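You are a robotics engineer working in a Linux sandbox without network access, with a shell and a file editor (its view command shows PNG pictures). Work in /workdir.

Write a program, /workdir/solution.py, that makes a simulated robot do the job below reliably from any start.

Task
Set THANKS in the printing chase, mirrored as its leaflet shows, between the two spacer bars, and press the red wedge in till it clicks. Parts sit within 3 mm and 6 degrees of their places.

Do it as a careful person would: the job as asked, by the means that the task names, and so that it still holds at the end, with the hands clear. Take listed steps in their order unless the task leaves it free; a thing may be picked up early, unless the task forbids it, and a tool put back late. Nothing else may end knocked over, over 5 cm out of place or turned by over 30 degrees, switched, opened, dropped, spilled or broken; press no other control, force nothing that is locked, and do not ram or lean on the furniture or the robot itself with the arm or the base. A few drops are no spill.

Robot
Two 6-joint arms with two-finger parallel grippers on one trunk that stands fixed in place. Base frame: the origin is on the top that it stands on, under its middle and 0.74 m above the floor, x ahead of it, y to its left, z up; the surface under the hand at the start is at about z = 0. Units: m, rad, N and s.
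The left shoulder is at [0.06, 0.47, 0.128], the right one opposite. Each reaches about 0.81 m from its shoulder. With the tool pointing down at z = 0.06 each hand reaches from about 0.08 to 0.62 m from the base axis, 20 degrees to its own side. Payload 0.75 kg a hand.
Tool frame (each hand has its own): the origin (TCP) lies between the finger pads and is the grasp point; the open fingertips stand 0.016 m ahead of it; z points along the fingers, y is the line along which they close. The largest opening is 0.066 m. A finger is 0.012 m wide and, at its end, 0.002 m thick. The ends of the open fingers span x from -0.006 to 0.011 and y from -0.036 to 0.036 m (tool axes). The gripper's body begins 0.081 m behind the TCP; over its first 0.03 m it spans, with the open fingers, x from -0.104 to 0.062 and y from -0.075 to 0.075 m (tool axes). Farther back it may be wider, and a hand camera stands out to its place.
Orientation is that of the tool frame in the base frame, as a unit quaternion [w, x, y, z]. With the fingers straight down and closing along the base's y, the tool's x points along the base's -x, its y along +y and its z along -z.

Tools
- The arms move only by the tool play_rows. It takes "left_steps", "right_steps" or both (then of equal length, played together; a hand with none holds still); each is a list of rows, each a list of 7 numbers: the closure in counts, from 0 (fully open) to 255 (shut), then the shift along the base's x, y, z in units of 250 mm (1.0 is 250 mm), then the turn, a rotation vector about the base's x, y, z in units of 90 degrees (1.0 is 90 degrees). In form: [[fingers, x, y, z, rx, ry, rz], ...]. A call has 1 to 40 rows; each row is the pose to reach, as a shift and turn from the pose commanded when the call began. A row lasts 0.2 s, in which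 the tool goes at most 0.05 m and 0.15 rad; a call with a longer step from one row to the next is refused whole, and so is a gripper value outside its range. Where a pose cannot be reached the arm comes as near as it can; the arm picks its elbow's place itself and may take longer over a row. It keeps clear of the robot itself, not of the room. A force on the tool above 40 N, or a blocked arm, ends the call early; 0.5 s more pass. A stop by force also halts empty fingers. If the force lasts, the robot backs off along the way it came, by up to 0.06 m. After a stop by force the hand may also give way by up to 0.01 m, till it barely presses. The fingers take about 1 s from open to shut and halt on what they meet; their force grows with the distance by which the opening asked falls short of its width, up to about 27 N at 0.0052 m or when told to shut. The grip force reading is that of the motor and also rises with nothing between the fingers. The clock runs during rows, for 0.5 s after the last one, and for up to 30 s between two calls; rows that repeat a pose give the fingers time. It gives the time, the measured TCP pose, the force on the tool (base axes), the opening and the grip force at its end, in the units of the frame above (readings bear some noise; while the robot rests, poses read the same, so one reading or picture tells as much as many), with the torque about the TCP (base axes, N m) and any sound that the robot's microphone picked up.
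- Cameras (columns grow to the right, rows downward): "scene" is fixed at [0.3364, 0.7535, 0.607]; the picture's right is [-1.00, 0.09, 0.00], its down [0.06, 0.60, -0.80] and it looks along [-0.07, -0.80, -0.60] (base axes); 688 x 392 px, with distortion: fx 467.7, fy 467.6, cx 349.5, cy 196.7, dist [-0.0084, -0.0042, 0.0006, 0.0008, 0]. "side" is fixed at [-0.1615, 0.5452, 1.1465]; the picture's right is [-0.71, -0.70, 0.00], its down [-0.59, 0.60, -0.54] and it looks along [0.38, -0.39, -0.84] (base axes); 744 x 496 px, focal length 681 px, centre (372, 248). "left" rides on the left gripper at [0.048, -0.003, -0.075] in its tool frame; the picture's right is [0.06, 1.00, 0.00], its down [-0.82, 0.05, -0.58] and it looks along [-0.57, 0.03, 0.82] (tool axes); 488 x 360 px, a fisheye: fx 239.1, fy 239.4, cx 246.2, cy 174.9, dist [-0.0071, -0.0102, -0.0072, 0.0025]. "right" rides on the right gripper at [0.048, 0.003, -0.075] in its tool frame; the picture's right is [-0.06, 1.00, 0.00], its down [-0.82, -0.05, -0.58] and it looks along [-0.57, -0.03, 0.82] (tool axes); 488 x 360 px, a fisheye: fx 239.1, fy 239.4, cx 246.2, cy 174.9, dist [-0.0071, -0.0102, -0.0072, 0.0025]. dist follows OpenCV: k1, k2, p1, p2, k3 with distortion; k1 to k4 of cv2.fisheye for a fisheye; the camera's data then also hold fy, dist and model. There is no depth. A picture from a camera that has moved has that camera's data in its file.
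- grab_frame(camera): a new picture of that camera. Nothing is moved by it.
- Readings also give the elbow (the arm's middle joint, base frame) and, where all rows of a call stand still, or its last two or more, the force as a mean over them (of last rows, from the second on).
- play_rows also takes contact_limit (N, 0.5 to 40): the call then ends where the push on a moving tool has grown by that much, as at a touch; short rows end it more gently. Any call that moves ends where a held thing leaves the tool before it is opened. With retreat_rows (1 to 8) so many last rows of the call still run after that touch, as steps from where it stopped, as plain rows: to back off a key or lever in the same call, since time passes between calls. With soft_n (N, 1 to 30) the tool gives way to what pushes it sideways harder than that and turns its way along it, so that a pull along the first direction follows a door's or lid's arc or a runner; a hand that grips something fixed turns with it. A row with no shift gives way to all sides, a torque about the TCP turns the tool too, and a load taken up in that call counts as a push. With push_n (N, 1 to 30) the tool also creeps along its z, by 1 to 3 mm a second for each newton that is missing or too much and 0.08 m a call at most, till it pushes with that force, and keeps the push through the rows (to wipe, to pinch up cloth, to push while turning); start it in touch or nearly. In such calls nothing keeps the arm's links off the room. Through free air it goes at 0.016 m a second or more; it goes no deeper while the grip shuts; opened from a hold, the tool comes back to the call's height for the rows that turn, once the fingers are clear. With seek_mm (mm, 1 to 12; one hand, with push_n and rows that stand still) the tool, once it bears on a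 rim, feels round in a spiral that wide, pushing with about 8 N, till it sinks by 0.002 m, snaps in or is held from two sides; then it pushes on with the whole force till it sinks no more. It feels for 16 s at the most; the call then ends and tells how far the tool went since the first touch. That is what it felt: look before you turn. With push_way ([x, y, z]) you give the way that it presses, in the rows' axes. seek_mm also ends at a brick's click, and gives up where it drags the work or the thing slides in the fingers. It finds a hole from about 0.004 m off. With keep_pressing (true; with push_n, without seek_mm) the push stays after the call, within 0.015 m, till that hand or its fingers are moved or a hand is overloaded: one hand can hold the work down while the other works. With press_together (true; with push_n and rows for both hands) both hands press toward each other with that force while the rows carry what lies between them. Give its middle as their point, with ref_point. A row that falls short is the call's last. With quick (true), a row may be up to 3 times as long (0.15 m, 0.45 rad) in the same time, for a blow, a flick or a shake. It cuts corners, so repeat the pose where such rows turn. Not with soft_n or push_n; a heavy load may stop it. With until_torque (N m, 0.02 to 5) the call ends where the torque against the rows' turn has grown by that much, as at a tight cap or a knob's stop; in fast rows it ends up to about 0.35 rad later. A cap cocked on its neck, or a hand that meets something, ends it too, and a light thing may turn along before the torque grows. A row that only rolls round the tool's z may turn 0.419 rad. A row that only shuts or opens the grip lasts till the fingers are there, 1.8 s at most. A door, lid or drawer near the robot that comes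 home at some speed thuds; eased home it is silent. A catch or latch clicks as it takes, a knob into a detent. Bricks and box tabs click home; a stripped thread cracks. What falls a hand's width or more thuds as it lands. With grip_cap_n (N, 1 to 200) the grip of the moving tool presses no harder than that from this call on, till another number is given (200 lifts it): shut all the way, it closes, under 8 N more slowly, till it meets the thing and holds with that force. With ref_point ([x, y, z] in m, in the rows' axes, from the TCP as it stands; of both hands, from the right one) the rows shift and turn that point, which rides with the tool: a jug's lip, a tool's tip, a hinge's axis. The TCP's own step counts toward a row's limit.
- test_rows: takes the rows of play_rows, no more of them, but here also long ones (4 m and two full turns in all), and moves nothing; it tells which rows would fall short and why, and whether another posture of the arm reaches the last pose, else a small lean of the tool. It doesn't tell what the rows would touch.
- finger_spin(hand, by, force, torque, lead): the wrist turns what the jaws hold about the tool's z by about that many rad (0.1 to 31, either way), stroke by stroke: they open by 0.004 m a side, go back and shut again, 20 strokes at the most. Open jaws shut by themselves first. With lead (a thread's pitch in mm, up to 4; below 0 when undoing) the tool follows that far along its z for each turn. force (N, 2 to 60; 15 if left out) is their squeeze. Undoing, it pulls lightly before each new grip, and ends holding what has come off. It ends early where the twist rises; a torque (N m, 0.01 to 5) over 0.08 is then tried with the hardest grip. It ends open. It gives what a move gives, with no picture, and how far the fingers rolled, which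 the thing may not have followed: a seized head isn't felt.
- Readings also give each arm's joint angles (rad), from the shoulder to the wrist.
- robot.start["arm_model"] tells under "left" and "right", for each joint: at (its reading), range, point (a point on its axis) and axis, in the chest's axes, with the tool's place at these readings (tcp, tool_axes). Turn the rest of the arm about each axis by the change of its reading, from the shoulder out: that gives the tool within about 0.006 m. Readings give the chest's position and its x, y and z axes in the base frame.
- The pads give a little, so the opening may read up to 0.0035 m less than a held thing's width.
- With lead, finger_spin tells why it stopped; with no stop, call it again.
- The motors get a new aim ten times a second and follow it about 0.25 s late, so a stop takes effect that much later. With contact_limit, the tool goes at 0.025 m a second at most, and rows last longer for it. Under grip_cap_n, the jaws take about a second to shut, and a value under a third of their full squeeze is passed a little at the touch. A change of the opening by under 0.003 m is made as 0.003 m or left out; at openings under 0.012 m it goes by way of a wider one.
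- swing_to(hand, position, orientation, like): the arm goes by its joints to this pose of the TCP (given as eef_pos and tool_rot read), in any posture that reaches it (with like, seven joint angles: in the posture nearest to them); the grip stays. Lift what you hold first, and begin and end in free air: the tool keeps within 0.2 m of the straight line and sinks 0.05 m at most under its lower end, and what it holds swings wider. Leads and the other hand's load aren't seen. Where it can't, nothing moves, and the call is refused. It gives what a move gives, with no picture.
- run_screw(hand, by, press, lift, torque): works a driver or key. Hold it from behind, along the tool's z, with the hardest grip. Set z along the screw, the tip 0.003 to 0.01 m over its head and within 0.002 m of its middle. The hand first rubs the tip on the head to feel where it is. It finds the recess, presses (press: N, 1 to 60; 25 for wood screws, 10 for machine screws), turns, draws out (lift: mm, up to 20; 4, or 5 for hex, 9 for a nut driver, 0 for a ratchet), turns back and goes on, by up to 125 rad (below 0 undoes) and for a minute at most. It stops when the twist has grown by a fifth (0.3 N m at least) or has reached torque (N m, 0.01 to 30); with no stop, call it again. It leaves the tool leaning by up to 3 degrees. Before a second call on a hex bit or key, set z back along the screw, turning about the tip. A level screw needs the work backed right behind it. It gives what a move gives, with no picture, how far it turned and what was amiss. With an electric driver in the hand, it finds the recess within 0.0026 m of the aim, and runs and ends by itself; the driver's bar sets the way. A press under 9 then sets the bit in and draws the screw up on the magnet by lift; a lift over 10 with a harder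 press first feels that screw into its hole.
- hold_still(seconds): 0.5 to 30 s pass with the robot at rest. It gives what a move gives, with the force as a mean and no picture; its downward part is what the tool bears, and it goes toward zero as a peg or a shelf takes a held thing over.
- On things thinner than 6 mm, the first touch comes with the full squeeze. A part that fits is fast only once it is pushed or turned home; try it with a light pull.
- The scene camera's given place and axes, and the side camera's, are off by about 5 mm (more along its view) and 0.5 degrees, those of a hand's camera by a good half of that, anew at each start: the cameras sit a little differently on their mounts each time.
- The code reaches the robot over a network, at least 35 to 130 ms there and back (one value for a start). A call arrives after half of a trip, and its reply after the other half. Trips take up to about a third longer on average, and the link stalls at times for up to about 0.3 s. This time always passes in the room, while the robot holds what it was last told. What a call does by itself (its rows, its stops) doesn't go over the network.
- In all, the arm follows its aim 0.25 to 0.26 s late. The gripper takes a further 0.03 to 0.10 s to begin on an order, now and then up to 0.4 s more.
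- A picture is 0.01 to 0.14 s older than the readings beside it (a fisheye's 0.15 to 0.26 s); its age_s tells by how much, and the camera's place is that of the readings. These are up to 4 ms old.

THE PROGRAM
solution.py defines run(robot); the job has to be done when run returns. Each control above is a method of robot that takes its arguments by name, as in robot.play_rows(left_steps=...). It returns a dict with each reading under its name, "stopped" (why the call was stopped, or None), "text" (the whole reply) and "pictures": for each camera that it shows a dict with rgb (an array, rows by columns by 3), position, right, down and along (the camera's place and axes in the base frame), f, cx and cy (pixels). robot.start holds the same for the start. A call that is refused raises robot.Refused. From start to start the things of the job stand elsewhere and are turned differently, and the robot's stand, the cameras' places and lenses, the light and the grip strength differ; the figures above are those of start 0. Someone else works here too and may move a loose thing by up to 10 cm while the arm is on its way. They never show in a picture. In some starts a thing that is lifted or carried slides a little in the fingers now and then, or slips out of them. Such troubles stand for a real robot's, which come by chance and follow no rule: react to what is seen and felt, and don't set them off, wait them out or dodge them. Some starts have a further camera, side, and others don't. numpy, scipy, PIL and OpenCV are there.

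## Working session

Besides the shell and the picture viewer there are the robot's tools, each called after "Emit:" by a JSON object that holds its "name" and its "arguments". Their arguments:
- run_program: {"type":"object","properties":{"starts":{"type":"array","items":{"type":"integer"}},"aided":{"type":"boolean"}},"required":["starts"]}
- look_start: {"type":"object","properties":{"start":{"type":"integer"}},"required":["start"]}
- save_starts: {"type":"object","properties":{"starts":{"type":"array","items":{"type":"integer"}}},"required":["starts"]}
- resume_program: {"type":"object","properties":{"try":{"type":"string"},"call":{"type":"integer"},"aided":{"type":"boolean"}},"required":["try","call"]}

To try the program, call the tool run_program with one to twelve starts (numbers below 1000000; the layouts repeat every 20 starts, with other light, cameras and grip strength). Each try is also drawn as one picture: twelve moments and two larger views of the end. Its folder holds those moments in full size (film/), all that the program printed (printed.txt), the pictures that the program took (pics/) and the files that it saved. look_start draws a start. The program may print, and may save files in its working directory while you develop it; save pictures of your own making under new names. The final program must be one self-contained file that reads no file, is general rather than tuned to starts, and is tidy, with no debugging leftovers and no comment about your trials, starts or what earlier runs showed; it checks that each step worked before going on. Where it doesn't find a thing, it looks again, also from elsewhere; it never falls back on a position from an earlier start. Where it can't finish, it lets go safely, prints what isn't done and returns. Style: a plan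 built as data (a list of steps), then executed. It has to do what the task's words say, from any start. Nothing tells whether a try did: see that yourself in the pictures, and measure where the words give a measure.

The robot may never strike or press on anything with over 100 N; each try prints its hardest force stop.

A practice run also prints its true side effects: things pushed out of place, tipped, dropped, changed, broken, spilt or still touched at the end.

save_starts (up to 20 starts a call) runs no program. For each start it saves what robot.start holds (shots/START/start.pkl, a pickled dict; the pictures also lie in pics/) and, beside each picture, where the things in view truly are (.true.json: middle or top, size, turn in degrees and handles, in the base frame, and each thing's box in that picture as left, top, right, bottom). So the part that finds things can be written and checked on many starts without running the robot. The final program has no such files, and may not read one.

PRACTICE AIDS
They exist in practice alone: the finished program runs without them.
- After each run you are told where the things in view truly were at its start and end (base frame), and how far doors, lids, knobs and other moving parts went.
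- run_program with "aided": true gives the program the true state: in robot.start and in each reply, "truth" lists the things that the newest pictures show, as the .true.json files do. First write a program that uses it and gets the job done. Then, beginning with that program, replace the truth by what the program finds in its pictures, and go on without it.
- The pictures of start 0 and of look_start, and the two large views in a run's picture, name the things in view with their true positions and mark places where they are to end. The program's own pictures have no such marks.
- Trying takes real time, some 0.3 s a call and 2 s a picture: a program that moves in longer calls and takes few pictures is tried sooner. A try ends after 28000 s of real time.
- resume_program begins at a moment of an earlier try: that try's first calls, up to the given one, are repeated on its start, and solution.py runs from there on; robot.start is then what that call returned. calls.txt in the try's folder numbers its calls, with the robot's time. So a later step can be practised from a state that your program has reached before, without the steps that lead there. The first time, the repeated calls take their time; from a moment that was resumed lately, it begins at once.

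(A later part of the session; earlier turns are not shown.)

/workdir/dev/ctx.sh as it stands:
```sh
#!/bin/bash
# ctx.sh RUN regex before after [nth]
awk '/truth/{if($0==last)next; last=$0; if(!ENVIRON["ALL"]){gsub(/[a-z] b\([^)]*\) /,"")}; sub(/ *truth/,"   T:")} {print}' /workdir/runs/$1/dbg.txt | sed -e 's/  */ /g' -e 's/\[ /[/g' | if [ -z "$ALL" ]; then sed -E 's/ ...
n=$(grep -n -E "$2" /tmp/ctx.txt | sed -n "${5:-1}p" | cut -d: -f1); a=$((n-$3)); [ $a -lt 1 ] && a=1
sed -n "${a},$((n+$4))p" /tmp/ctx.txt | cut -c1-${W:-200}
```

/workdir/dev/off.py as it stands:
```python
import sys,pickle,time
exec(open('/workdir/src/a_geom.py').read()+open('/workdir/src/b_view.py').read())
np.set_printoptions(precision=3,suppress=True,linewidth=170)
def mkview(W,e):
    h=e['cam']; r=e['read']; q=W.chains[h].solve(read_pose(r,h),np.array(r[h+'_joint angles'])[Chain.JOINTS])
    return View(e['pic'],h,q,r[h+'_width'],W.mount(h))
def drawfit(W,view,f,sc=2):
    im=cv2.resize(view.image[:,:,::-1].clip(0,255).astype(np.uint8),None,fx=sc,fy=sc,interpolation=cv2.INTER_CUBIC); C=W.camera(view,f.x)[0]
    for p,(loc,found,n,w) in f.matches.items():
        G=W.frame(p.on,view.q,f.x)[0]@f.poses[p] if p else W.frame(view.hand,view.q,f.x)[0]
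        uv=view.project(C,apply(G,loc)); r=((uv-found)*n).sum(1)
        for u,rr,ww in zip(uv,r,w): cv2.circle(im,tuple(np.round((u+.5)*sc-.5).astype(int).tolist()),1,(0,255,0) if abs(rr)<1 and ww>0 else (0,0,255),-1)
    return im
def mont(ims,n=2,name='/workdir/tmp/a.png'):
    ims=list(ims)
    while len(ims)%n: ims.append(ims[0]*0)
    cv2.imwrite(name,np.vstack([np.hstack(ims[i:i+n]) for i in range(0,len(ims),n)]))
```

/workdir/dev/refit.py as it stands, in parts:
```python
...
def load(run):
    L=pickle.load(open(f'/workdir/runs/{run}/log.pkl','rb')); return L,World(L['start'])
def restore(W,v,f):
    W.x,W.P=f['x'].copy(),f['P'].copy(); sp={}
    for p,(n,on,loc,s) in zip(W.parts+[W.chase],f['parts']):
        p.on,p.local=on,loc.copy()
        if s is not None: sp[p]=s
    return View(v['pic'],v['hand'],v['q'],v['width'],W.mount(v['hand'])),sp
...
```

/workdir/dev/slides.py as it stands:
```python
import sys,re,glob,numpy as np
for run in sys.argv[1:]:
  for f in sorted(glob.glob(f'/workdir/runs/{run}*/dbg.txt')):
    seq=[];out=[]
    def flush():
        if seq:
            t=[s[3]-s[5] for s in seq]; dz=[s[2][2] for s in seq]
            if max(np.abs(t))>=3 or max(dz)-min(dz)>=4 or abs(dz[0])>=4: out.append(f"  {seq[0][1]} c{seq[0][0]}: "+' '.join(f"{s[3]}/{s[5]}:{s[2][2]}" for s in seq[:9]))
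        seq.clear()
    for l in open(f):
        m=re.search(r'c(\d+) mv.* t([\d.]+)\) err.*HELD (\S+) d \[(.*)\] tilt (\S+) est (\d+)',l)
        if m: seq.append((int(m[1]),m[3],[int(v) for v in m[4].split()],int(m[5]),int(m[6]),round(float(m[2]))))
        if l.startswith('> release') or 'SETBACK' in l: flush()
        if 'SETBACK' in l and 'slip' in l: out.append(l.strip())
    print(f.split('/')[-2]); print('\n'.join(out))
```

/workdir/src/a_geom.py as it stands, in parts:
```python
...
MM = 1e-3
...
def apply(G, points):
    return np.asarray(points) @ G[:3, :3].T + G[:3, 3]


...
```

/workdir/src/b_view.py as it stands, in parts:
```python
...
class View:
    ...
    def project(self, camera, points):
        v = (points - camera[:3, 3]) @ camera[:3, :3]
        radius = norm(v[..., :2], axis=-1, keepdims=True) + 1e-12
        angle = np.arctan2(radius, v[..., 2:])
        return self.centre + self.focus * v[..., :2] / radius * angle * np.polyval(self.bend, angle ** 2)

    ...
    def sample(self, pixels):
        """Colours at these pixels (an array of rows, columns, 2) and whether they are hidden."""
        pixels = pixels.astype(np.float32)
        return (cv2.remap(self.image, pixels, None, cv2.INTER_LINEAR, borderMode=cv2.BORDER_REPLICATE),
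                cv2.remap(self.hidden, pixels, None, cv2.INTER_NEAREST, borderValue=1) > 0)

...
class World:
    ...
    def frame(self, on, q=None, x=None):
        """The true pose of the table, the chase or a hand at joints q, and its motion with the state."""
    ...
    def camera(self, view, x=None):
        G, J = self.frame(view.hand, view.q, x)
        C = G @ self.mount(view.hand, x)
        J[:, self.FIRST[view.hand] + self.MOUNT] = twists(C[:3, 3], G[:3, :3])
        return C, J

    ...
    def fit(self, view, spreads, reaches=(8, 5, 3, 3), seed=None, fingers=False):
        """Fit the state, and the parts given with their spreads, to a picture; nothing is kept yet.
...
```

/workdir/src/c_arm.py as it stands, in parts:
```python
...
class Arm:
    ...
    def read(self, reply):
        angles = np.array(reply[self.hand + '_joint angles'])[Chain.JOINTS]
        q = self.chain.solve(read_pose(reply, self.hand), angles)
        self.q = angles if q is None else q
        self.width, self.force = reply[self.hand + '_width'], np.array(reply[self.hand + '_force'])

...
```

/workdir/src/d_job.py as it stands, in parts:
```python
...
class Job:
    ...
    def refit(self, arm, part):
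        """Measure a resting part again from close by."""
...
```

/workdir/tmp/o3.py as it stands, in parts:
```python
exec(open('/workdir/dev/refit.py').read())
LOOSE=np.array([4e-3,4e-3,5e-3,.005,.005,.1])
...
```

```bash
cd /workdir; ls runs/019_start5 runs/019_start5/film; tail -n 60 runs/019_start5/dbg.txt | cut -c1-220
```

```text
runs/019_start5:
calls.txt
dbg.txt
film
film.png
log.pkl
pics
printed.txt
solution.py
v000.jpg
v001.jpg
v002.jpg
v003.jpg
v004.jpg
v005.jpg
v006.jpg
v007.jpg
v008.jpg
v009.jpg
v010.jpg
v011.jpg
v012.jpg
v013.jpg
v014.jpg
v015.jpg
v016.jpg
v017.jpg
v018.jpg
v019.jpg
v020.jpg
v021.jpg
v022.jpg
v023.jpg
v024.jpg
v025.jpg
v026.jpg
v027.jpg
v028.jpg
v029.jpg
v030.jpg
v031.jpg
v032.jpg
v033.jpg
v034.jpg
v035.jpg
v036.jpg
v037.jpg
v038.jpg
v039.jpg
v040.jpg
v041.jpg
v042.jpg
v043.jpg
v044.jpg
v045.jpg
v046.jpg
v047.jpg
v048.jpg
v049.jpg
v050.jpg
v051.jpg
v052.jpg
v053.jpg
v054.jpg
v055.jpg
v056.jpg
v057.jpg
v058.jpg
v059.jpg
v060.jpg
v061.jpg
v062.jpg
v063.jpg
v064.jpg
v065.jpg
v066.jpg
v067.jpg
v068.jpg
v069.jpg
v070.jpg
v071.jpg
v072.jpg
v073.jpg
v074.jpg
v075.jpg
v076.jpg
v077.jpg
v078.jpg
v079.jpg
v080.jpg
v081.jpg
v082.jpg
v083.jpg
v084.jpg

runs/019_start5/film:
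00_0s.png
01_30s.png
02_74s.png
03_103s.png
04_130s.png
05_185s.png
06_231s.png
07_319s.png
08_394s.png
09_492s.png
10_677s.png
11_732s.png
      truth s b(9 74 24 y-90 t0) k b(8 46 24 y-90 t0) n b(7 15 24 y-90 t0) a b(7 -14 24 y-90 t0) h b(8 -44 24 y-90 t0) t b(10 -72 24 y-90 t0) spa(37 1 20 y90 t0) chase [0.34, 0.01, 0.01] -90.0
> pick ('bar', '(364.8 -191.2 4.3 y7.6 t0.1)', 'right', '(-32.4 0.0 25.5 y180.0 t0.0)', 0.026, 8.2)
      truth s b(9 74 24 y-90 t0) k b(8 46 24 y-90 t0) n b(7 15 24 y-90 t0) a b(7 -14 24 y-90 t0) h b(8 -44 24 y-90 t0) t b(10 -72 24 y-90 t0) spa(37 1 20 y90 t0) chase [0.34, 0.01, 0.01] -90.0
   c393 still 0 {} w 66.0 (363.6 -186.6 164.8 y-89.9 t0.5) [-5.1 -3.3 -0.4]
      truth s b(9 74 24 y-90 t0) k b(8 46 24 y-90 t0) n b(7 15 24 y-90 t0) a b(7 -14 24 y-90 t0) h b(8 -44 24 y-90 t0) t b(10 -72 24 y-90 t0) spa(37 1 20 y90 t0) chase [0.34, 0.01, 0.01] -90.0
   c394 mv r 12 (332.1 -190.6 120.7 y-131.0 t0.2) err [2.14 0.48 3.38] [ 0.17 -0.27  0.21] F [5.2 5.2 0.6] w 66.0 
      truth s b(9 74 24 y-90 t0) k b(8 46 24 y-90 t0) n b(7 15 24 y-90 t0) a b(7 -14 24 y-90 t0) h b(8 -44 24 y-90 t0) t b(10 -72 24 y-90 t0) spa(37 1 20 y90 t0) chase [0.34, 0.01, 0.01] -90.0
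   c395 mv r 12 (331.6 -194.4 69.8 y-172.3 t0.0) err [-1.14  1.14 -0.02] [-0.07 -0.03  0.09] F [-0.1  0.9  3.1] w 66.0 
      truth s b(9 74 24 y-90 t0) k b(8 46 24 y-90 t0) n b(7 15 24 y-90 t0) a b(7 -14 24 y-90 t0) h b(8 -44 24 y-90 t0) t b(10 -72 24 y-90 t0) spa(37 1 20 y90 t0) chase [0.34, 0.01, 0.01] -90.0
   c396 v80 bar 0.90/144 (363.9 -190.4 9.7 y7.6 t0.1)
      truth s b(9 74 24 y-90 t0) k b(8 46 24 y-90 t0) n b(7 15 24 y-90 t0) a b(7 -14 24 y-90 t0) h b(8 -44 24 y-90 t0) t b(10 -72 24 y-90 t0) spa(37 1 20 y90 t0) chase [0.34, 0.01, 0.01] -90.0
   c397 still 155 {} w 26.0 (331.6 -194.5 67.8 y-172.6 t0.2) [-0.8  0.8  1.8]
      truth s b(9 74 24 y-90 t0) k b(8 46 24 y-90 t0) n b(7 15 24 y-90 t0) a b(7 -14 24 y-90 t0) h b(8 -44 24 y-90 t0) t b(10 -72 24 y-90 t0) spa(37 1 20 y90 t0) chase [0.34, 0.01, 0.01] -90.0
   c398 mv r 3 (332.1 -195.1 49.9 y-172.8 t0.2) err [ 0.2  -0.43 -0.28] [-0.    0.06 -0.27] F [-0.1  0.4  2.6] w 26.0 
      truth s b(9 74 24 y-90 t0) k b(8 46 24 y-90 t0) n b(7 15 24 y-90 t0) a b(7 -14 24 y-90 t0) h b(8 -44 24 y-90 t0) t b(10 -72 24 y-90 t0) spa(37 1 20 y90 t0) chase [0.34, 0.01, 0.01] -90.0
   c399 v81 bar 0.89/144 (364.1 -190.8 7.8 y7.7 t0.1)
      truth s b(9 74 24 y-90 t0) k b(8 46 24 y-90 t0) n b(7 15 24 y-90 t0) a b(7 -14 24 y-90 t0) h b(8 -44 24 y-90 t0) t b(10 -72 24 y-90 t0) spa(37 1 20 y90 t0) chase [0.34, 0.01, 0.01] -90.0
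   c400 mv r 4 (332.4 -195.0 33.5 y-172.9 t0.3) err [0.28 0.11 0.1 ] [ 0.07  0.07 -0.1 ] F [0.1 0.8 2.6] w 26.0 
      truth s b(9 74 24 y-90 t0) k b(8 46 24 y-90 t0) n b(7 15 24 y-90 t0) a b(7 -14 24 y-90 t0) h b(8 -44 24 y-90 t0) t b(10 -72 24 y-90 t0) spa(37 1 20 y90 t0) chase [0.34, 0.01, 0.01] -90.0
   c401 still 255 {} w 0.0 (331.9 -195.3 32.7 y-172.9 t0.4) [-0.6  1.2  2.9]
      truth s b(9 74 24 y-90 t0) k b(8 46 24 y-90 t0) n b(7 15 24 y-90 t0) a b(7 -14 24 y-90 t0) h b(8 -44 24 y-90 t0) t b(10 -72 24 y-90 t0) spa(37 1 20 y90 t0) chase [0.34, 0.01, 0.01] -90.0
   c402 still 155 {} w 26.0 (332.3 -195.8 32.5 y-172.8 t0.3) [1.8 1.3 0.9]
!! SETBACK bar was missed
>> step 11 set_part ('bar',) call 402
> locate bar
      truth s b(9 74 24 y-90 t0) k b(8 46 24 y-90 t0) n b(7 15 24 y-90 t0) a b(7 -14 24 y-90 t0) h b(8 -44 24 y-90 t0) t b(10 -72 24 y-90 t0) spa(37 1 20 y90 t0) chase [0.34, 0.01, 0.01] -90.0
   c403 mv r 4 (331.0 -197.1 60.5 y-172.9 t0.5) err [-1.32 -1.39 -1.53] [-0.14  0.13 -0.11] F [ 0.5 -0.2 -3.9] w 26.0 
      truth s b(9 74 24 y-90 t0) k b(8 46 24 y-90 t0) n b(7 15 24 y-90 t0) a b(7 -14 24 y-90 t0) h b(8 -44 24 y-90 t0) t b(10 -72 24 y-90 t0) spa(37 1 20 y90 t0) chase [0.34, 0.01, 0.01] -90.0
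   c404 mv r 12 (330.0 -194.2 113.4 y-131.8 t0.3) err [ 0.   -2.06  0.15] [ 0.13  0.12 -0.37] F [-1.  -0.3 -3.8] w 26.0 
      truth s b(9 74 24 y-90 t0) k b(8 46 24 y-90 t0) n b(7 15 24 y-90 t0) a b(7 -14 24 y-90 t0) h b(8 -44 24 y-90 t0) t b(10 -72 24 y-90 t0) spa(37 1 20 y90 t0) chase [0.34, 0.01, 0.01] -90.0
   c405 mv r 12 (363.5 -185.5 163.2 y-89.8 t0.2) err [-0.68  1.71 -2.85] [-0.14  0.09  0.15] F [-5.5 -4.4 -2.5] w 26.0 
      truth s b(9 74 24 y-90 t0) k b(8 46 24 y-90 t0) n b(7 15 24 y-90 t0) a b(7 -14 24 y-90 t0) h b(8 -44 24 y-90 t0) t b(10 -72 24 y-90 t0) spa(37 1 20 y90 t0) chase [0.34, 0.01, 0.01] -90.0
   c406 still 0 {} w 66.0 (363.9 -185.6 163.4 y-89.9 t0.4) [-6.9 -4.2 -2.3]
      truth s b(9 74 24 y-90 t0) k b(8 46 24 y-90 t0) n b(7 15 24 y-90 t0) a b(7 -14 24 y-90 t0) h b(8 -44 24 y-90 t0) t b(10 -72 24 y-90 t0) spa(37 1 20 y90 t0) chase [0.34, 0.01, 0.01] -90.0
   c407 v82 bar 0.96/145 (362.4 -191.6 5.8 y7.6 t0.1)
      truth s b(9 74 24 y-90 t0) k b(8 46 24 y-90 t0) n b(7 15 24 y-90 t0) a b(7 -14 24 y-90 t0) h b(8 -44 24 y-90 t0) t b(10 -72 24 y-90 t0) spa(37 1 20 y90 t0) chase [0.34, 0.01, 0.01] -90.0
> pick ('bar', '(362.4 -191.6 5.8 y7.6 t0.1)', 'right', '(-32.4 0.0 25.5 y180.0 t0.0)', 0.026, 10.2)
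      truth s b(9 74 24 y-90 t0) k b(8 46 24 y-90 t0) n b(7 15 24 y-90 t0) a b(7 -14 24 y-90 t0) h b(8 -44 24 y-90 t0) t b(10 -72 24 y-90 t0) spa(37 1 20 y90 t0) chase [0.34, 0.01, 0.01] -90.0
   c409 still 0 {} w 66.0 (364.5 -185.4 164.7 y-89.9 t0.4) [-4.  -2.6 -1.4]
      truth s b(9 74 24 y-90 t0) k b(8 46 24 y-90 t0) n b(7 15 24 y-90 t0) a b(7 -14 24 y-90 t0) h b(8 -44 24 y-90 t0) t b(10 -72 24 y-90 t0) spa(37 1 20 y90 t0) chase [0.34, 0.01, 0.01] -90.0
   c410 mv r 12 (332.2 -190.8 121.8 y-131.3 t0.1) err [ 2.22 -0.13  3.86] [ 0.16 -0.12 -0.18] F [5.6 5.1 0. ] w 66.0 
      truth s b(9 74 24 y-90 t0) k b(8 46 24 y-90 t0) n b(7 15 24 y-90 t0) a b(7 -14 24 y-90 t0) h b(8 -44 24 y-90 t0) t b(10 -72 24 y-90 t0) spa(37 1 20 y90 t0) chase [0.34, 0.01, 0.01] -90.0
   c411 mv r 12 (329.7 -194.4 70.7 y-172.0 t0.1) err [-0.61  1.6  -0.58] [ 0.   -0.08  0.41] F [0.2 0.9 1.7] w 66.0 
      truth s b(9 74 24 y-90 t0) k b(8 46 24 y-90 t0) n b(7 15 24 y-90 t0) a b(7 -14 24 y-90 t0) h b(8 -44 24 y-90 t0) t b(10 -72 24 y-90 t0) spa(37 1 20 y90 t0) chase [0.34, 0.01, 0.01] -90.0
   c412 v83 bar 0.90/144 (364.0 -190.7 9.3 y7.7 t0.0)
      truth s b(9 74 24 y-90 t0) k b(8 46 24 y-90 t0) n b(7 15 24 y-90 t0) a b(7 -14 24 y-90 t0) h b(8 -44 24 y-90 t0) t b(10 -72 24 y-90 t0) spa(37 1 20 y90 t0) chase [0.34, 0.01, 0.01] -90.0
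   c413 still 155 {} w 26.0 (329.4 -194.6 69.6 y-172.5 t0.1) [-0.3 -0.2  2. ]
      truth s b(9 74 24 y-90 t0) k b(8 46 24 y-90 t0) n b(7 15 24 y-90 t0) a b(7 -14 24 y-90 t0) h b(8 -44 24 y-90 t0) t b(10 -72 24 y-90 t0) spa(37 1 20 y90 t0) chase [0.34, 0.01, 0.01] -90.0
   c414 mv r 3 (331.4 -195.1 50.2 y-172.7 t0.2) err [-0.49 -0.05  0.33] [-0.    0.06 -0.27] F [ 0.5 -0.5  3. ] w 26.0 
      truth s b(9 74 24 y-90 t0) k b(8 46 24 y-90 t0) n b(7 15 24 y-90 t0) a b(7 -14 24 y-90 t0) h b(8 -44 24 y-90 t0) t b(10 -72 24 y-90 t0) spa(37 1 20 y90 t0) chase [0.34, 0.01, 0.01] -90.0
   c415 v84 bar 0.89/144 (363.9 -190.7 7.4 y7.6 t0.1)
      truth s b(9 74 24 y-90 t0) k b(8 46 24 y-90 t0) n b(7 15 24 y-90 t0) a b(7 -14 24 y-90 t0) h b(8 -44 24 y-90 t0) t b(10 -72 24 y-90 t0) spa(37 1 20 y90 t0) chase [0.34, 0.01, 0.01] -90.0
   c416 mv r 1 (331.9 -195.1 46.4 y-172.7 t0.3) err [ 0.12 -0.02 -0.56] [-0.03  0.13 -0.01] F [-0.3  0.6  2.2] w 26.0 
      truth s b(9 74 24 y-90 t0) k b(8 46 24 y-90 t0) n b(7 15 24 y-90 t0) a b(7 -14 24 y-90 t0) h b(8 -44 24 y-90 t0) t b(10 -72 24 y-90 t0) spa(37 1 20 y90 t0) chase [0.34, 0.01, 0.01] -90.0
   c417 mv r 3 (332.0 -195.0 32.8 y-172.8 t0.3) err [ 0.25  0.08 -0.14] [ 0.12 -0.05 -0.06] F [1.  1.6 4.3] w 26.0 
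      truth s b(9 74 24 y-90 t0) k b(8 46 24 y-90 t0) n b(7 15 24 y-90 t0) a b(7 -14 24 y-90 t0) h b(8 -44 24 y-90 t0) t b(10 -72 24 y-90 t0) spa(37 1 20 y90 t0) chase [0.34, 0.01, 0.01] -90.0
   c418 still 255 {} w 0.0 (331.8 -195.1 32.6 y-172.8 t0.4) [-0.6  0.7  2.1]
      truth s b(9 74 24 y-90 t0) k b(8 46 24 y-90 t0) n b(7 15 24 y-90 t0) a b(7 -14 24 y-90 t0) h b(8 -44 24 y-90 t0) t b(10 -72 24 y-90 t0) spa(37 1 20 y90 t0) chase [0.34, 0.01, 0.01] -90.0
   c419 still 155 {} w 26.0 (331.6 -195.2 32.4 y-172.8 t0.4) [-0.8  1.2  1.3]
!! SETBACK bar was missed
```

```bash
cd /workdir; cat dev/refit.py; python dev/slides.py 018 019 | cut -c1-200; nproc; ls -la runs/019_start1/log.pkl
```

```text
# re-run the logged fits of runs with the current vision code: python dev/refit.py RUN...
exec(open('/workdir/dev/off.py').read())
def load(run):
    L=pickle.load(open(f'/workdir/runs/{run}/log.pkl','rb')); return L,World(L['start'])
def restore(W,v,f):
    W.x,W.P=f['x'].copy(),f['P'].copy(); sp={}
    for p,(n,on,loc,s) in zip(W.parts+[W.chase],f['parts']):
        p.on,p.local=on,loc.copy()
        if s is not None: sp[p]=s
    return View(v['pic'],v['hand'],v['q'],v['width'],W.mount(v['hand'])),sp
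if __name__=='__main__' and len(sys.argv)>1 and sys.argv[0].endswith('refit.py'):
    Q=collections.defaultdict(list); pics={}
    for run in sys.argv[2:]:
        L,W=load(run)
        for i,v in enumerate(L['views']):
            if 'fits' not in v: continue
            view,sp=restore(W,v,v['fits'][0]); f=W.fit(view,sp,**v['fits'][0]['k']); pics[run,i]=drawfit(W,view,f)
            for p,q in f.quality.items():
                if p and len(f.matches[p][0])>25:
                    Q[('letter' if p.name in LETTERS else p.name)+'-'+('held' if p.on==view.hand else p.on)].append((q,np.arccos(min(1,abs(f.poses[p][2,2])))/DEG,f.poses[p][2,3]*1e3,(run,i),p.name))
    for k,a in sorted(Q.items()):
        a.sort(key=lambda t:t[0]); b=np.array([t[:3] for t in a]); print(k,len(a),'q',np.percentile(b[:,0],[0,10,50]),'tilt',np.percentile(b[:,1],[50,100]),'z %.1f'%np.median(b[:,2]),[t[3][0][4:]+':%d%s'%(t[3][1],t[4][0]) for t in a[:4]])
    mont([pics[t[3]][:640,150:830] for k in sys.argv[1].split(',') for t in Q[k][:4//len(sys.argv[1].split(','))]])
018_start19

018_start8

019_start0
  wedge c341: 1/0:2 0/1:1 1/0:2 1/0:2 1/0:3 4/3:-1 4/3:-1 3/3:-1 4/3:-1
  wedge c357: 7/4:0 8/4:-1 8/4:-1 7/3:-1 7/3:1 7/3:1 7/4:1 7/3:1 7/3:1
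019_start1
  bar c279: 0/0:0 5/0:-2 5/0:-2 1/1:0 5/2:4 8/2:5
  bar c287: 7/1:4 6/0:4 6/0:4 7/0:6 7/1:6 7/2:6 7/1:5 9/2:7 9/2:7
  bar c303: 9/2:7 9/2:7 9/3:8 9/2:6 9/3:7 8/3:7 8/3:7 8/4:7 9/4:7
  bar c321: 9/3:0 9/3:1 9/3:0 2/15:-1 2/15:-1 2/15:0
  wedge c413: 4/5:-3 26/25:-5 26/25:0
019_start2
  wedge c434: 3/3:1 3/3:1 2/2:1 2/2:1 2/2:3 2/2:0 2/2:0 2/2:0 2/2:-1
019_start4
  A c171: 0/14:0 13/2:-1 6/15:-7 6/15:-1 6/15:-2
019_start5
!! SETBACK bar slipped out of the right hand
  bar c76: 0/0:0 4/1:-2 4/0:-3 2/2:2 2/2:2 2/2:1 1/2:1 1/2:2 1/3:1
019_start6
  bar c59: 0/0:0 1/0:1 0/0:-1 1/0:1 1/1:1 1/0:1 1/1:2 1/0:3 1/1:4
  K c115: 0/1:0 0/0:0 14/2:1 15/2:0
  wedge c405: 0/0:1 1/0:1 1/0:1 4/5:4 4/5:4 3/4:1 3/4:0 3/4:1 4/4:0
019_start7
  K c121: 0/1:0 0/0:0 21/1:2 27/1:2
  wedge c426: 0/0:2 1/0:1 1/0:1 1/0:1 1/0:2 2/3:0 2/3:0 2/3:0 2/3:0
019_start9
  bar c381: 0/0:1 0/0:0 4/1:-2 1/2:0 2/2:0 1/2:0 1/2:0 1/2:0 1/2:0
2
-rw-r--r-- 1 agent agent 61727796 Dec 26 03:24 runs/019_start1/log.pkl
```

```bash
cd /workdir; cat dev/off.py; NOT=' T:' dev/ctx.sh 019_start5 'slipped' 12 6; grep -n "" runs/019_start5/calls.txt | sed -n '58,68p' | cut -c1-250; NOT=' T:' dev/ctx.sh 019_start7 'c121 ' 4 14
```

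```text
import sys,pickle,time
exec(open('/workdir/src/a_geom.py').read()+open('/workdir/src/b_view.py').read())
np.set_printoptions(precision=3,suppress=True,linewidth=170)
def mkview(W,e):
    h=e['cam']; r=e['read']; q=W.chains[h].solve(read_pose(r,h),np.array(r[h+'_joint angles'])[Chain.JOINTS])
    return View(e['pic'],h,q,r[h+'_width'],W.mount(h))
def drawfit(W,view,f,sc=2):
    im=cv2.resize(view.image[:,:,::-1].clip(0,255).astype(np.uint8),None,fx=sc,fy=sc,interpolation=cv2.INTER_CUBIC); C=W.camera(view,f.x)[0]
    for p,(loc,found,n,w) in f.matches.items():
        G=W.frame(p.on,view.q,f.x)[0]@f.poses[p] if p else W.frame(view.hand,view.q,f.x)[0]
        uv=view.project(C,apply(G,loc)); r=((uv-found)*n).sum(1)
        for u,rr,ww in zip(uv,r,w): cv2.circle(im,tuple(np.round((u+.5)*sc-.5).astype(int).tolist()),1,(0,255,0) if abs(rr)<1 and ww>0 else (0,0,255),-1)
    return im
def mont(ims,n=2,name='/workdir/tmp/a.png'):
    ims=list(ims)
    while len(ims)%n: ims.append(ims[0]*0)
    cv2.imwrite(name,np.vstack([np.hstack(ims[i:i+n]) for i in range(0,len(ims),n)]))
 c54 still 155 {} w 26.0 (332.4 -191.7 65.3 y-177.9 t0.2) [-3.3 -3.1 0.5]
 c55 mv r 3 (333.1 -189.8 46.4 y-177.9 t0.1) err [0.13 2.12 2.09] [0.25 0.05 -0.04] F [0.5 0.6 2.4] w 26.0 
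 c56 mv r 1 (333.4 -191.4 44.3 y-177.9 t0.2) err [0.44 0.55 0.01] [-0.21 -0.24 0.01] F [1.1 2.3 1.7] w 26.0 
 c57 v19 bar 1.00/144 (365.7 -191.0 3.5 y2.1 t0.2)
 c58 mv r 4 (333.5 -191.0 29.4 y-177.8 t0.2) err [0.22 1.21 0.56] [-0.03 -0.06 -0.03] F [0.7 0.8 2.8] w 26.0 
 c59 mv r 1 (332.3 -191.7 29.4 y-177.8 t0.2) err [-1. 0.5 0.55] [0.35 -0.09 0.01] F [4.7 6.1 -1.1] w 26.0 
 c60 mv r 1 (332.4 -192.5 28.3 y-177.8 t0.2) err [-0.89 -0.32 -0.57] [-0.13 0.23 0. ] F [-2.1 -0.8 1.8] w 26.0 
 c61 mv r 1 (331.7 -193.8 27.2 y-177.8 t0.5) err [-1.57 -1.63 -1.69] [-0.36 0.21 0. ] F [-4.7 -4.2 0.2] w 26.0 
 c62 still 255 {} w 12.8 (332.8 -192.9 27.2 y-177.7 t0.3) [0. 0.3 2.4]
 c63 mv r 6 (331.9 -194.0 68.4 y-177.8 t0.6) err [-0.85 -1.06 -1.57] [-0.3 0.24 -0.05] F [-0.9 -0.1 -4.1] w 12.8 HELD bar d [-2 0 0] tilt 0 est 0
> insert ('bar', 'right')
 !! c64 play_rows stopped in row 8 (right hand): the held thing left the tool; the commanded pose is now the measured one {'stopped in row 8 (right hand)': 'the held thing left the tool; the commanded
!! SETBACK bar slipped out of the right hand
 c64 mv r 12 (332.9 -149.9 69.4 y-154.9 t0.2) err [2.89 -41.04 -0.4 ] [0.33 -0.19 -21.16] F [2.6 2.5 0.8] w 0.0 
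>> step 4 set_part ('bar',) call 64
> locate bar
> pick ('bar', '(367.7 -235.8 2.4 y2.2 t0.0)', 'right', '(-32.4 0.0 25.5 y180.0 t0.0)', 0.026, 0.2)
 c66 still 0 {} w 65.6 (332.9 -150.1 69.2 y-154.8 t0.1) [1.3 2.7 0.7]
 c67 mv r 7 (333.8 -236.6 67.4 y-177.7 t0.2) err [-1.51 0.41 -0.41] [0.02 0.21 0.14] F [5.3 5. -0.8] w 65.6 
58:58 122.9 s play_rows
59:59 124.2 s play_rows
60:60 125.4 s play_rows
61:61 126.7 s play_rows
62:62 128.1 s play_rows
63:63 130.3 s play_rows
64:64 133.2 s play_rows
65:65 133.8 s test_rows
66:66 135.6 s play_rows
67:67 138.1 s play_rows
68:68 138.2 s grab_frame
 c117 v30 K 0.81/188 (281.4 117.9 3.3 y-20.9 t0.2)
 c118 mv l 4 (285.5 117.5 32.9 y159.6 t0.3) err [0.68 0.88 0.17] [-0.04 -0.09 0.33] F [-0.8 1.6 1.9] w 51.9 
 c119 mv l 1 (284.3 117.2 32.0 y159.1 t0.4) err [-0.56 0.57 -0.74] [0.07 0.19 -0.06] F [-3.3 4.1 1.1] w 51.9 
 c120 still 255 {} w 38.9 (284.4 117.2 32.0 y159.1 t0.4) [-3.5 3.7 0.3]
 c121 mv l 6 (284.3 118.0 72.8 y159.0 t0.7) err [-0.09 0.86 -2.06] [0.28 0.14 -0.05] F [-0.1 -0.7 -4.7] w 38.9 HELD K d [6 -1 0] tilt 0 est 0
> set_down 
 c123 mv l 19 (221.6 -2.5 75.5 y90.5 t0.1) err [1.27 0.42 -0.3 ] [0.08 -0.07 0.51] F [-3.3 8.9 -1.5] w 38.9 HELD K d [5 -2 0] tilt 0 est 0
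 c124 v31 K 0.88/161 (1.2 0.1 27.2 y179.8 t0.1) =(-113.3 89.2 48.4 y-89.6 t0.2)
 c124 v31 bar 0.42/33 (38.1 4.0 12.0 y91.6 t0.1) | chase 0.77/345 [334.88 -89.28 0.2 ] | K 0.88/161 (1.2 0.1 27.2 y179.8 t0.1) =(-114.1 89.4 48.0 y-89.7 t0.3)
 c124 v31 chase 0.77/346 [334.89 -89.28 0.2 ] | K 0.88/161 (1.2 0.1 27.2 y179.8 t0.1) =(-114.1 89.4 48.0 y-89.7 t0.3)
 c125 mv l 6 (221.7 -7.5 39.8 y90.1 t1.1) err [1.33 -4.56 11.56] [-1.38 -0.16 -0.2 ] F [-0.2 0.9 10.8] w 38.9 HELD K d [5 -1 2] tilt 21 est 1
 c126 mv l 2 (221.8 -7.2 37.4 y90.0 t1.3) err [1.42 -4.27 9.23] [-1.28 -0.31 0. ] F [1.9 -3.1 8.5] w 38.9 HELD K d [5 -1 2] tilt 27 est 1
> release (-112.5 83.1 10.2 y-90.0 t1.4)
 c127 still 74 {} w 47.0 (220.8 -4.3 31.6 y90.0 t0.5) [0.4 -0.4 3.1]
 c128 mv l 5 (220.3 -5.7 66.1 y89.8 t0.6) err [-0.52 -1.48 0.09] [-0.08 0.06 -0.19] F [1.8 -5. -2.3] w 47.0 
 c129 still 0 {} w 65.8 (220.3 -5.7 66.4 y89.8 t0.6) [1. -3.2 -2. ]
> locate K
 c130 mv l 5 (220.4 -5.9 104.9 y89.9 t0.4) err [0.16 -0.14 -1.09] [0.25 0.05 0.07] F [-0.1 -1.2 -3.6] w 65.8 
 c131 mv l 23 (250.4 334.6 190.2 y89.7 t0.6) err [0.41 -1.78 4.18] [-0.57 -0.25 -0.26] F [2.1 -3.8 1.4] w 65.8 
```

```bash
cd /workdir; cat > dev/e9.py <<'EOF'
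exec(open('/workdir/dev/refit.py').read().split("if __name__")[0])
import glob,os
rows=[];labs=[]
for run in sys.argv[1:]:
    L,W=load(run)
    for i,v in enumerate(L['views']):
        if 'fits' not in v: continue
        view,sp=restore(W,v,v['fits'][-1]); bars=[p for p in sp if p.name=='bar' and p.on!='chase']
        if not bars: continue
        f=W.fit(view,sp,**v['fits'][-1]['k']); C=W.camera(view,f.x)[0]
        for p in bars:
            if p not in f.quality: continue
            G=W.frame(p.on,view.q,f.x)[0]@f.poses[p]
            xs=np.arange(-145,146,.5)*MM; ys=np.arange(-12,12.1,1)*MM
            pts=np.stack(np.broadcast_arrays(xs[None],ys[:,None],.016),-1)
            col,hid=view.sample(view.project(C,apply(G,pts)))
            im=col.clip(0,255).astype(np.uint8)[:,:,::-1].copy(); im[hid]=im[hid]//3+np.array([80,0,0],np.uint8)
            im[:3,[121,459]]=(0,255,0); im[-3:,[121,459]]=(0,255,0)
            t=np.zeros((25,130,3),np.uint8); cv2.putText(t,'%s:%d %s %.2f'%(run[9:],i,p.on[0],f.quality[p]),(0,17),0,.45,(255,255,255))
            rows.append(np.vstack([np.hstack([t,im]),np.zeros((2,712,3),np.uint8)]))
print(len(rows)); rows=rows[:80]
while len(rows)%2: rows.append(rows[0]*0)
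n=len(rows)//2
cv2.imwrite('/workdir/tmp/a.png',np.hstack([np.vstack(rows[:n]),np.vstack(rows[n:])]))
EOF
python dev/e9.py 019_start1 019_start6 019_start7 019_start5
```

```text
85
```

View /workdir/tmp/a.png

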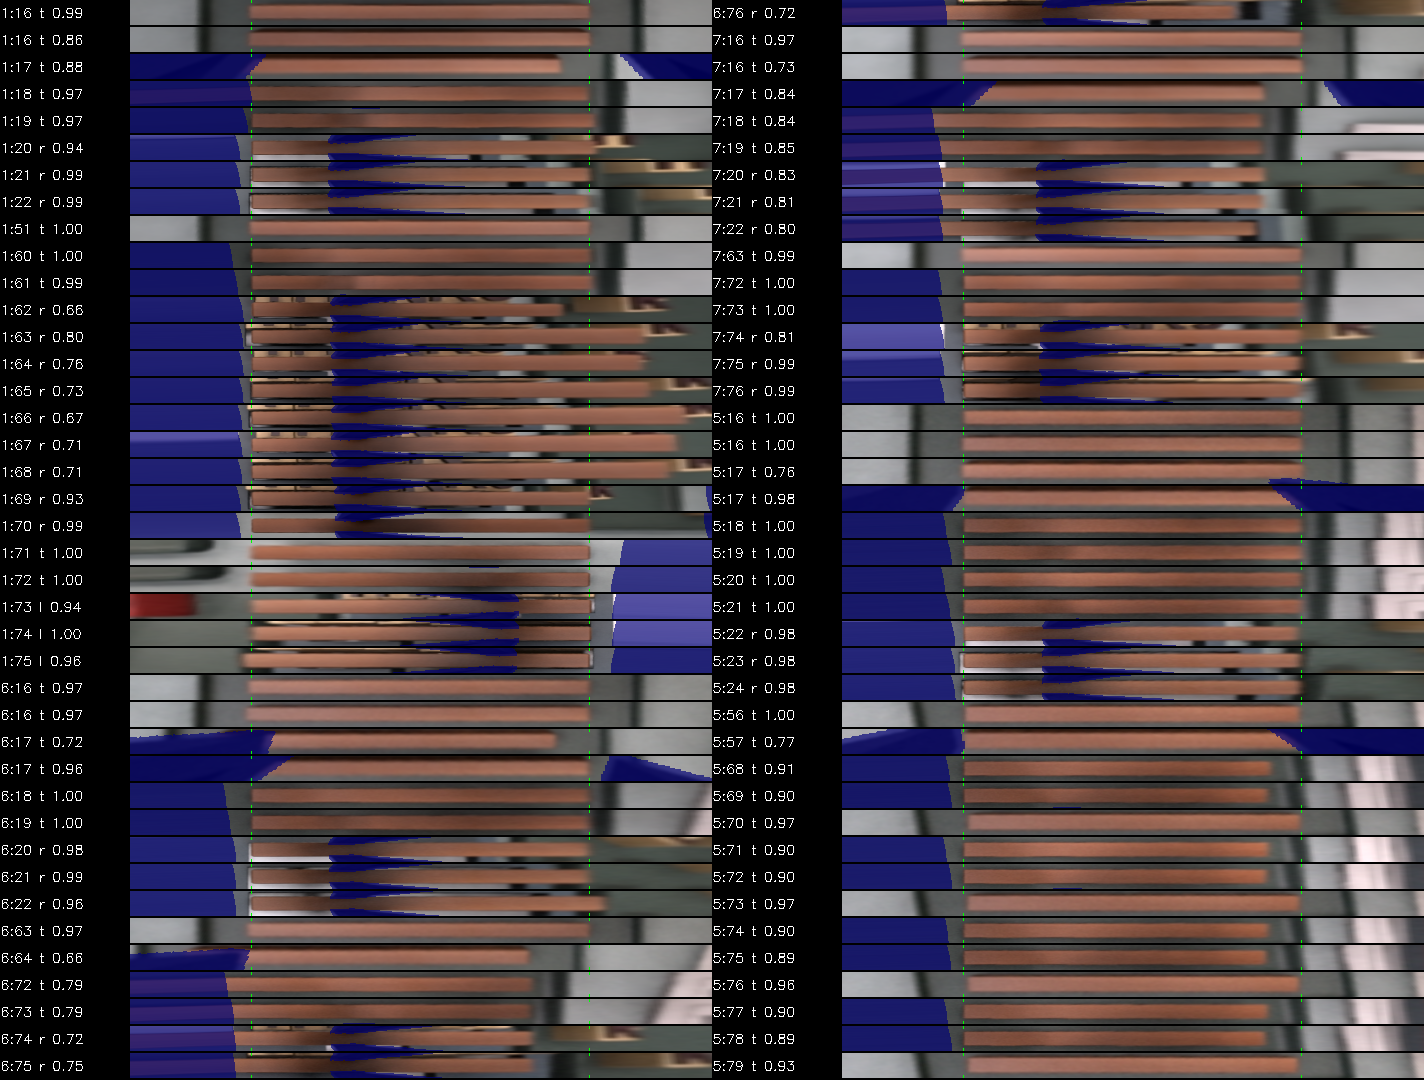

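```bash
cd /workdir; cat > dev/truth_at.py <<'EOF'
import sys,pickle
L=pickle.load(open(f'/workdir/runs/{sys.argv[1]}/log.pkl','rb'))
for i in sys.argv[2:]:
    v=L['views'][int(i)]; print('view',i,'call',v['call'],'; '.join('%s %s y%d t%d'%(t['name'].replace('letter ','').replace(' block',''),[round(c*1e3) for c in t['centre']],t['yaw'],t['tilt']) for t in v['truth']))
EOF
python dev/truth_at.py 019_start7 31; NOT=' T:' dev/ctx.sh 019_start6 'c115 ' 0 9; awk '/^[67] /{p=1} /^8 /{p=0} p' tmp/all.txt | cut -c1-80
```

```text
view 31 call 124 s [347, -17, 24] y-90 t0; k [226, -2, 58] y-90 t0; n [427, 101, 16] y84 t0; a [401, 208, 16] y89 t0; h [340, 160, 16] y-87 t0; t [192, -32, 12] y-81 t0; spacer bar [376, -109, 24] y90 t3; spacer bar [326, -308, 12] y-5 t0; locking wedge [321, -356, 21] y-5 t0; printing chase [340, -90, 10] y-90 t0; r [340, 99, 16] y-94 t0; e [269, 160, 16] y-94 t0; spacer tray [325, -310, 6] y-95 t0; type tray [340, 160, 6] y-90 t0; folded cream t-shirt [305, -555, 31] y-89 t0; folded cream t-shirt [315, -551, 10] y-91 t0
 c115 mv l 6 (259.7 195.2 77.4 y95.6 t0.8) err [-0.52 -0.3 -0.34] [-0.08 0.04 0.05] F [-0.3 0.6 -4.4] w 38.7 HELD K d [3 0 0] tilt 0 est 0
> set_down 
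 c117 mv l 15 (223.2 -5.5 78.3 y89.8 t0.1) err [0.89 0.6 -0.67] [-0.13 -0.03 -0.15] F [-2.4 9.3 -1.2] w 38.7 HELD K d [4 -1 0] tilt 0 est 1
 c118 v31 K 0.88/164 (5.6 -0.2 31.6 y180.0 t0.9) =(-114.7 90.5 47.4 y-89.9 t0.7)
 c118 v31 bar 1.00/32 (37.9 0.5 11.7 y89.6 t0.1) | chase 0.84/344 [338.27 -91.84 -0.17] | K 0.88/164 (5.6 -0.2 31.6 y180.0 t0.9) =(-115.9 91.5 47.5 y-90.2 t0.7)
 c119 mv l 6 (224.1 -11.0 47.6 y89.7 t1.6) err [1.72 -4.92 14.64] [-1.45 -0.35 -0. ] F [0.4 0.2 13.3] w 38.9 HELD K d [2 -1 1] tilt 14 est 1
 c120 mv l 2 (224.0 -11.3 46.9 y89.7 t1.6) err [1.72 -5.22 13.94] [-1.52 -0.55 -0.33] F [1.4 0.4 12.7] w 38.9 HELD K d [2 -2 0] tilt 15 est 1
> release (-114.3 84.9 15.2 y-90.2 t1.0)
 c121 still 74 {} w 46.9 (224.4 -11.3 47.3 y89.7 t1.6) [0. -0.2 0.6]
 c122 mv l 3 (224.0 -11.6 63.2 y89.7 t1.4) err [-0.49 -0.26 -2.92] [0.24 0.07 0.02] F [1.3 -0.7 -3.5] w 46.9 
6 ['scene', 'right', 'left', 'side'] [0.3329, 0.1167, 0.2114] [0.3622, -0.2055, 
    ('folded cream t-shirt', (0.305, -0.555, 0.031)) -89.0 [0.189, 0.229, 0.021]
    ('letter a block', (0.399, 0.208, 0.016)) -86.0 [0.028, 0.04, 0.023]
    ('letter e block', (0.26, 0.142, 0.016)) -92.0 [0.022, 0.04, 0.023]
    ('letter h block', (0.331, 0.145, 0.016)) -85.0 [0.031, 0.04, 0.023]
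    ('letter k block', (0.257, 0.203, 0.016)) -85.0 [0.032, 0.04, 0.023]
    ('letter n block', (0.402, 0.133, 0.016)) -139.0 [0.03, 0.04, 0.023]
    ('letter r block', (0.333, 0.084, 0.016)) -92.0 [0.026, 0.04, 0.023]
    ('letter s block', (0.328, 0.206, 0.016)) -90.0 [0.024, 0.04, 0.023]
    ('letter t block', (0.201, -0.03, 0.012)) 89.0 [0.025, 0.04, 0.023]
    ('locking wedge', (0.321, -0.367, 0.021)) -10.0 [0.06, 0.02, 0.034]
    ('printing chase', (0.34, -0.09, 0.01)) -90.0 [0.215, 0.133, 0.02]
    ('spacer bar', (0.33, -0.319, 0.012)) -10.0 [0.169, 0.014, 0.016]
    ('spacer bar', (0.336, -0.288, 0.012)) -10.0 [0.169, 0.014, 0.016]
    ('spacer tray', (0.33, -0.321, 0.006)) -100.0 [0.16, 0.23, 0.012]
    ('type leaflet', (0.594, -0.153, 0.133)) -87.0 [0.42, 0.193, 0.265]
    ('type tray', (0.331, 0.145, 0.006)) -88.0 [0.2, 0.23, 0.012]
7 ['scene', 'right', 'left', 'side'] [0.3331, 0.1154, 0.2115] [0.3674, -0.2477, 
    ('folded cream t-shirt', (0.305, -0.555, 0.031)) -89.0 [0.189, 0.229, 0.021]
    ('letter a block', (0.401, 0.208, 0.016)) 89.0 [0.028, 0.04, 0.023]
    ('letter e block', (0.269, 0.16, 0.016)) -94.0 [0.022, 0.04, 0.023]
    ('letter h block', (0.34, 0.16, 0.016)) -87.0 [0.031, 0.04, 0.023]
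    ('letter k block', (0.276, 0.088, 0.016)) -21.0 [0.032, 0.04, 0.023]
    ('letter n block', (0.427, 0.101, 0.016)) 84.0 [0.03, 0.04, 0.023]
    ('letter r block', (0.34, 0.099, 0.016)) -94.0 [0.026, 0.04, 0.023]
    ('letter s block', (0.34, 0.221, 0.016)) -92.0 [0.024, 0.04, 0.023]
    ('letter t block', (0.192, -0.032, 0.012)) -81.0 [0.025, 0.04, 0.023]
    ('locking wedge', (0.321, -0.356, 0.021)) -5.0 [0.06, 0.02, 0.034]
    ('printing chase', (0.34, -0.09, 0.01)) -90.0 [0.215, 0.133, 0.02]
    ('spacer bar', (0.326, -0.308, 0.012)) -5.0 [0.169, 0.014, 0.016]
    ('spacer bar', (0.33, -0.263, 0.012)) -5.0 [0.169, 0.014, 0.016]
    ('spacer tray', (0.325, -0.31, 0.006)) -95.0 [0.16, 0.23, 0.012]
    ('type leaflet', (0.58, -0.063, 0.133)) -90.0 [0.42, 0.193, 0.265]
    ('type tray', (0.34, 0.16, 0.006)) -90.0 [0.2, 0.23, 0.012]
```

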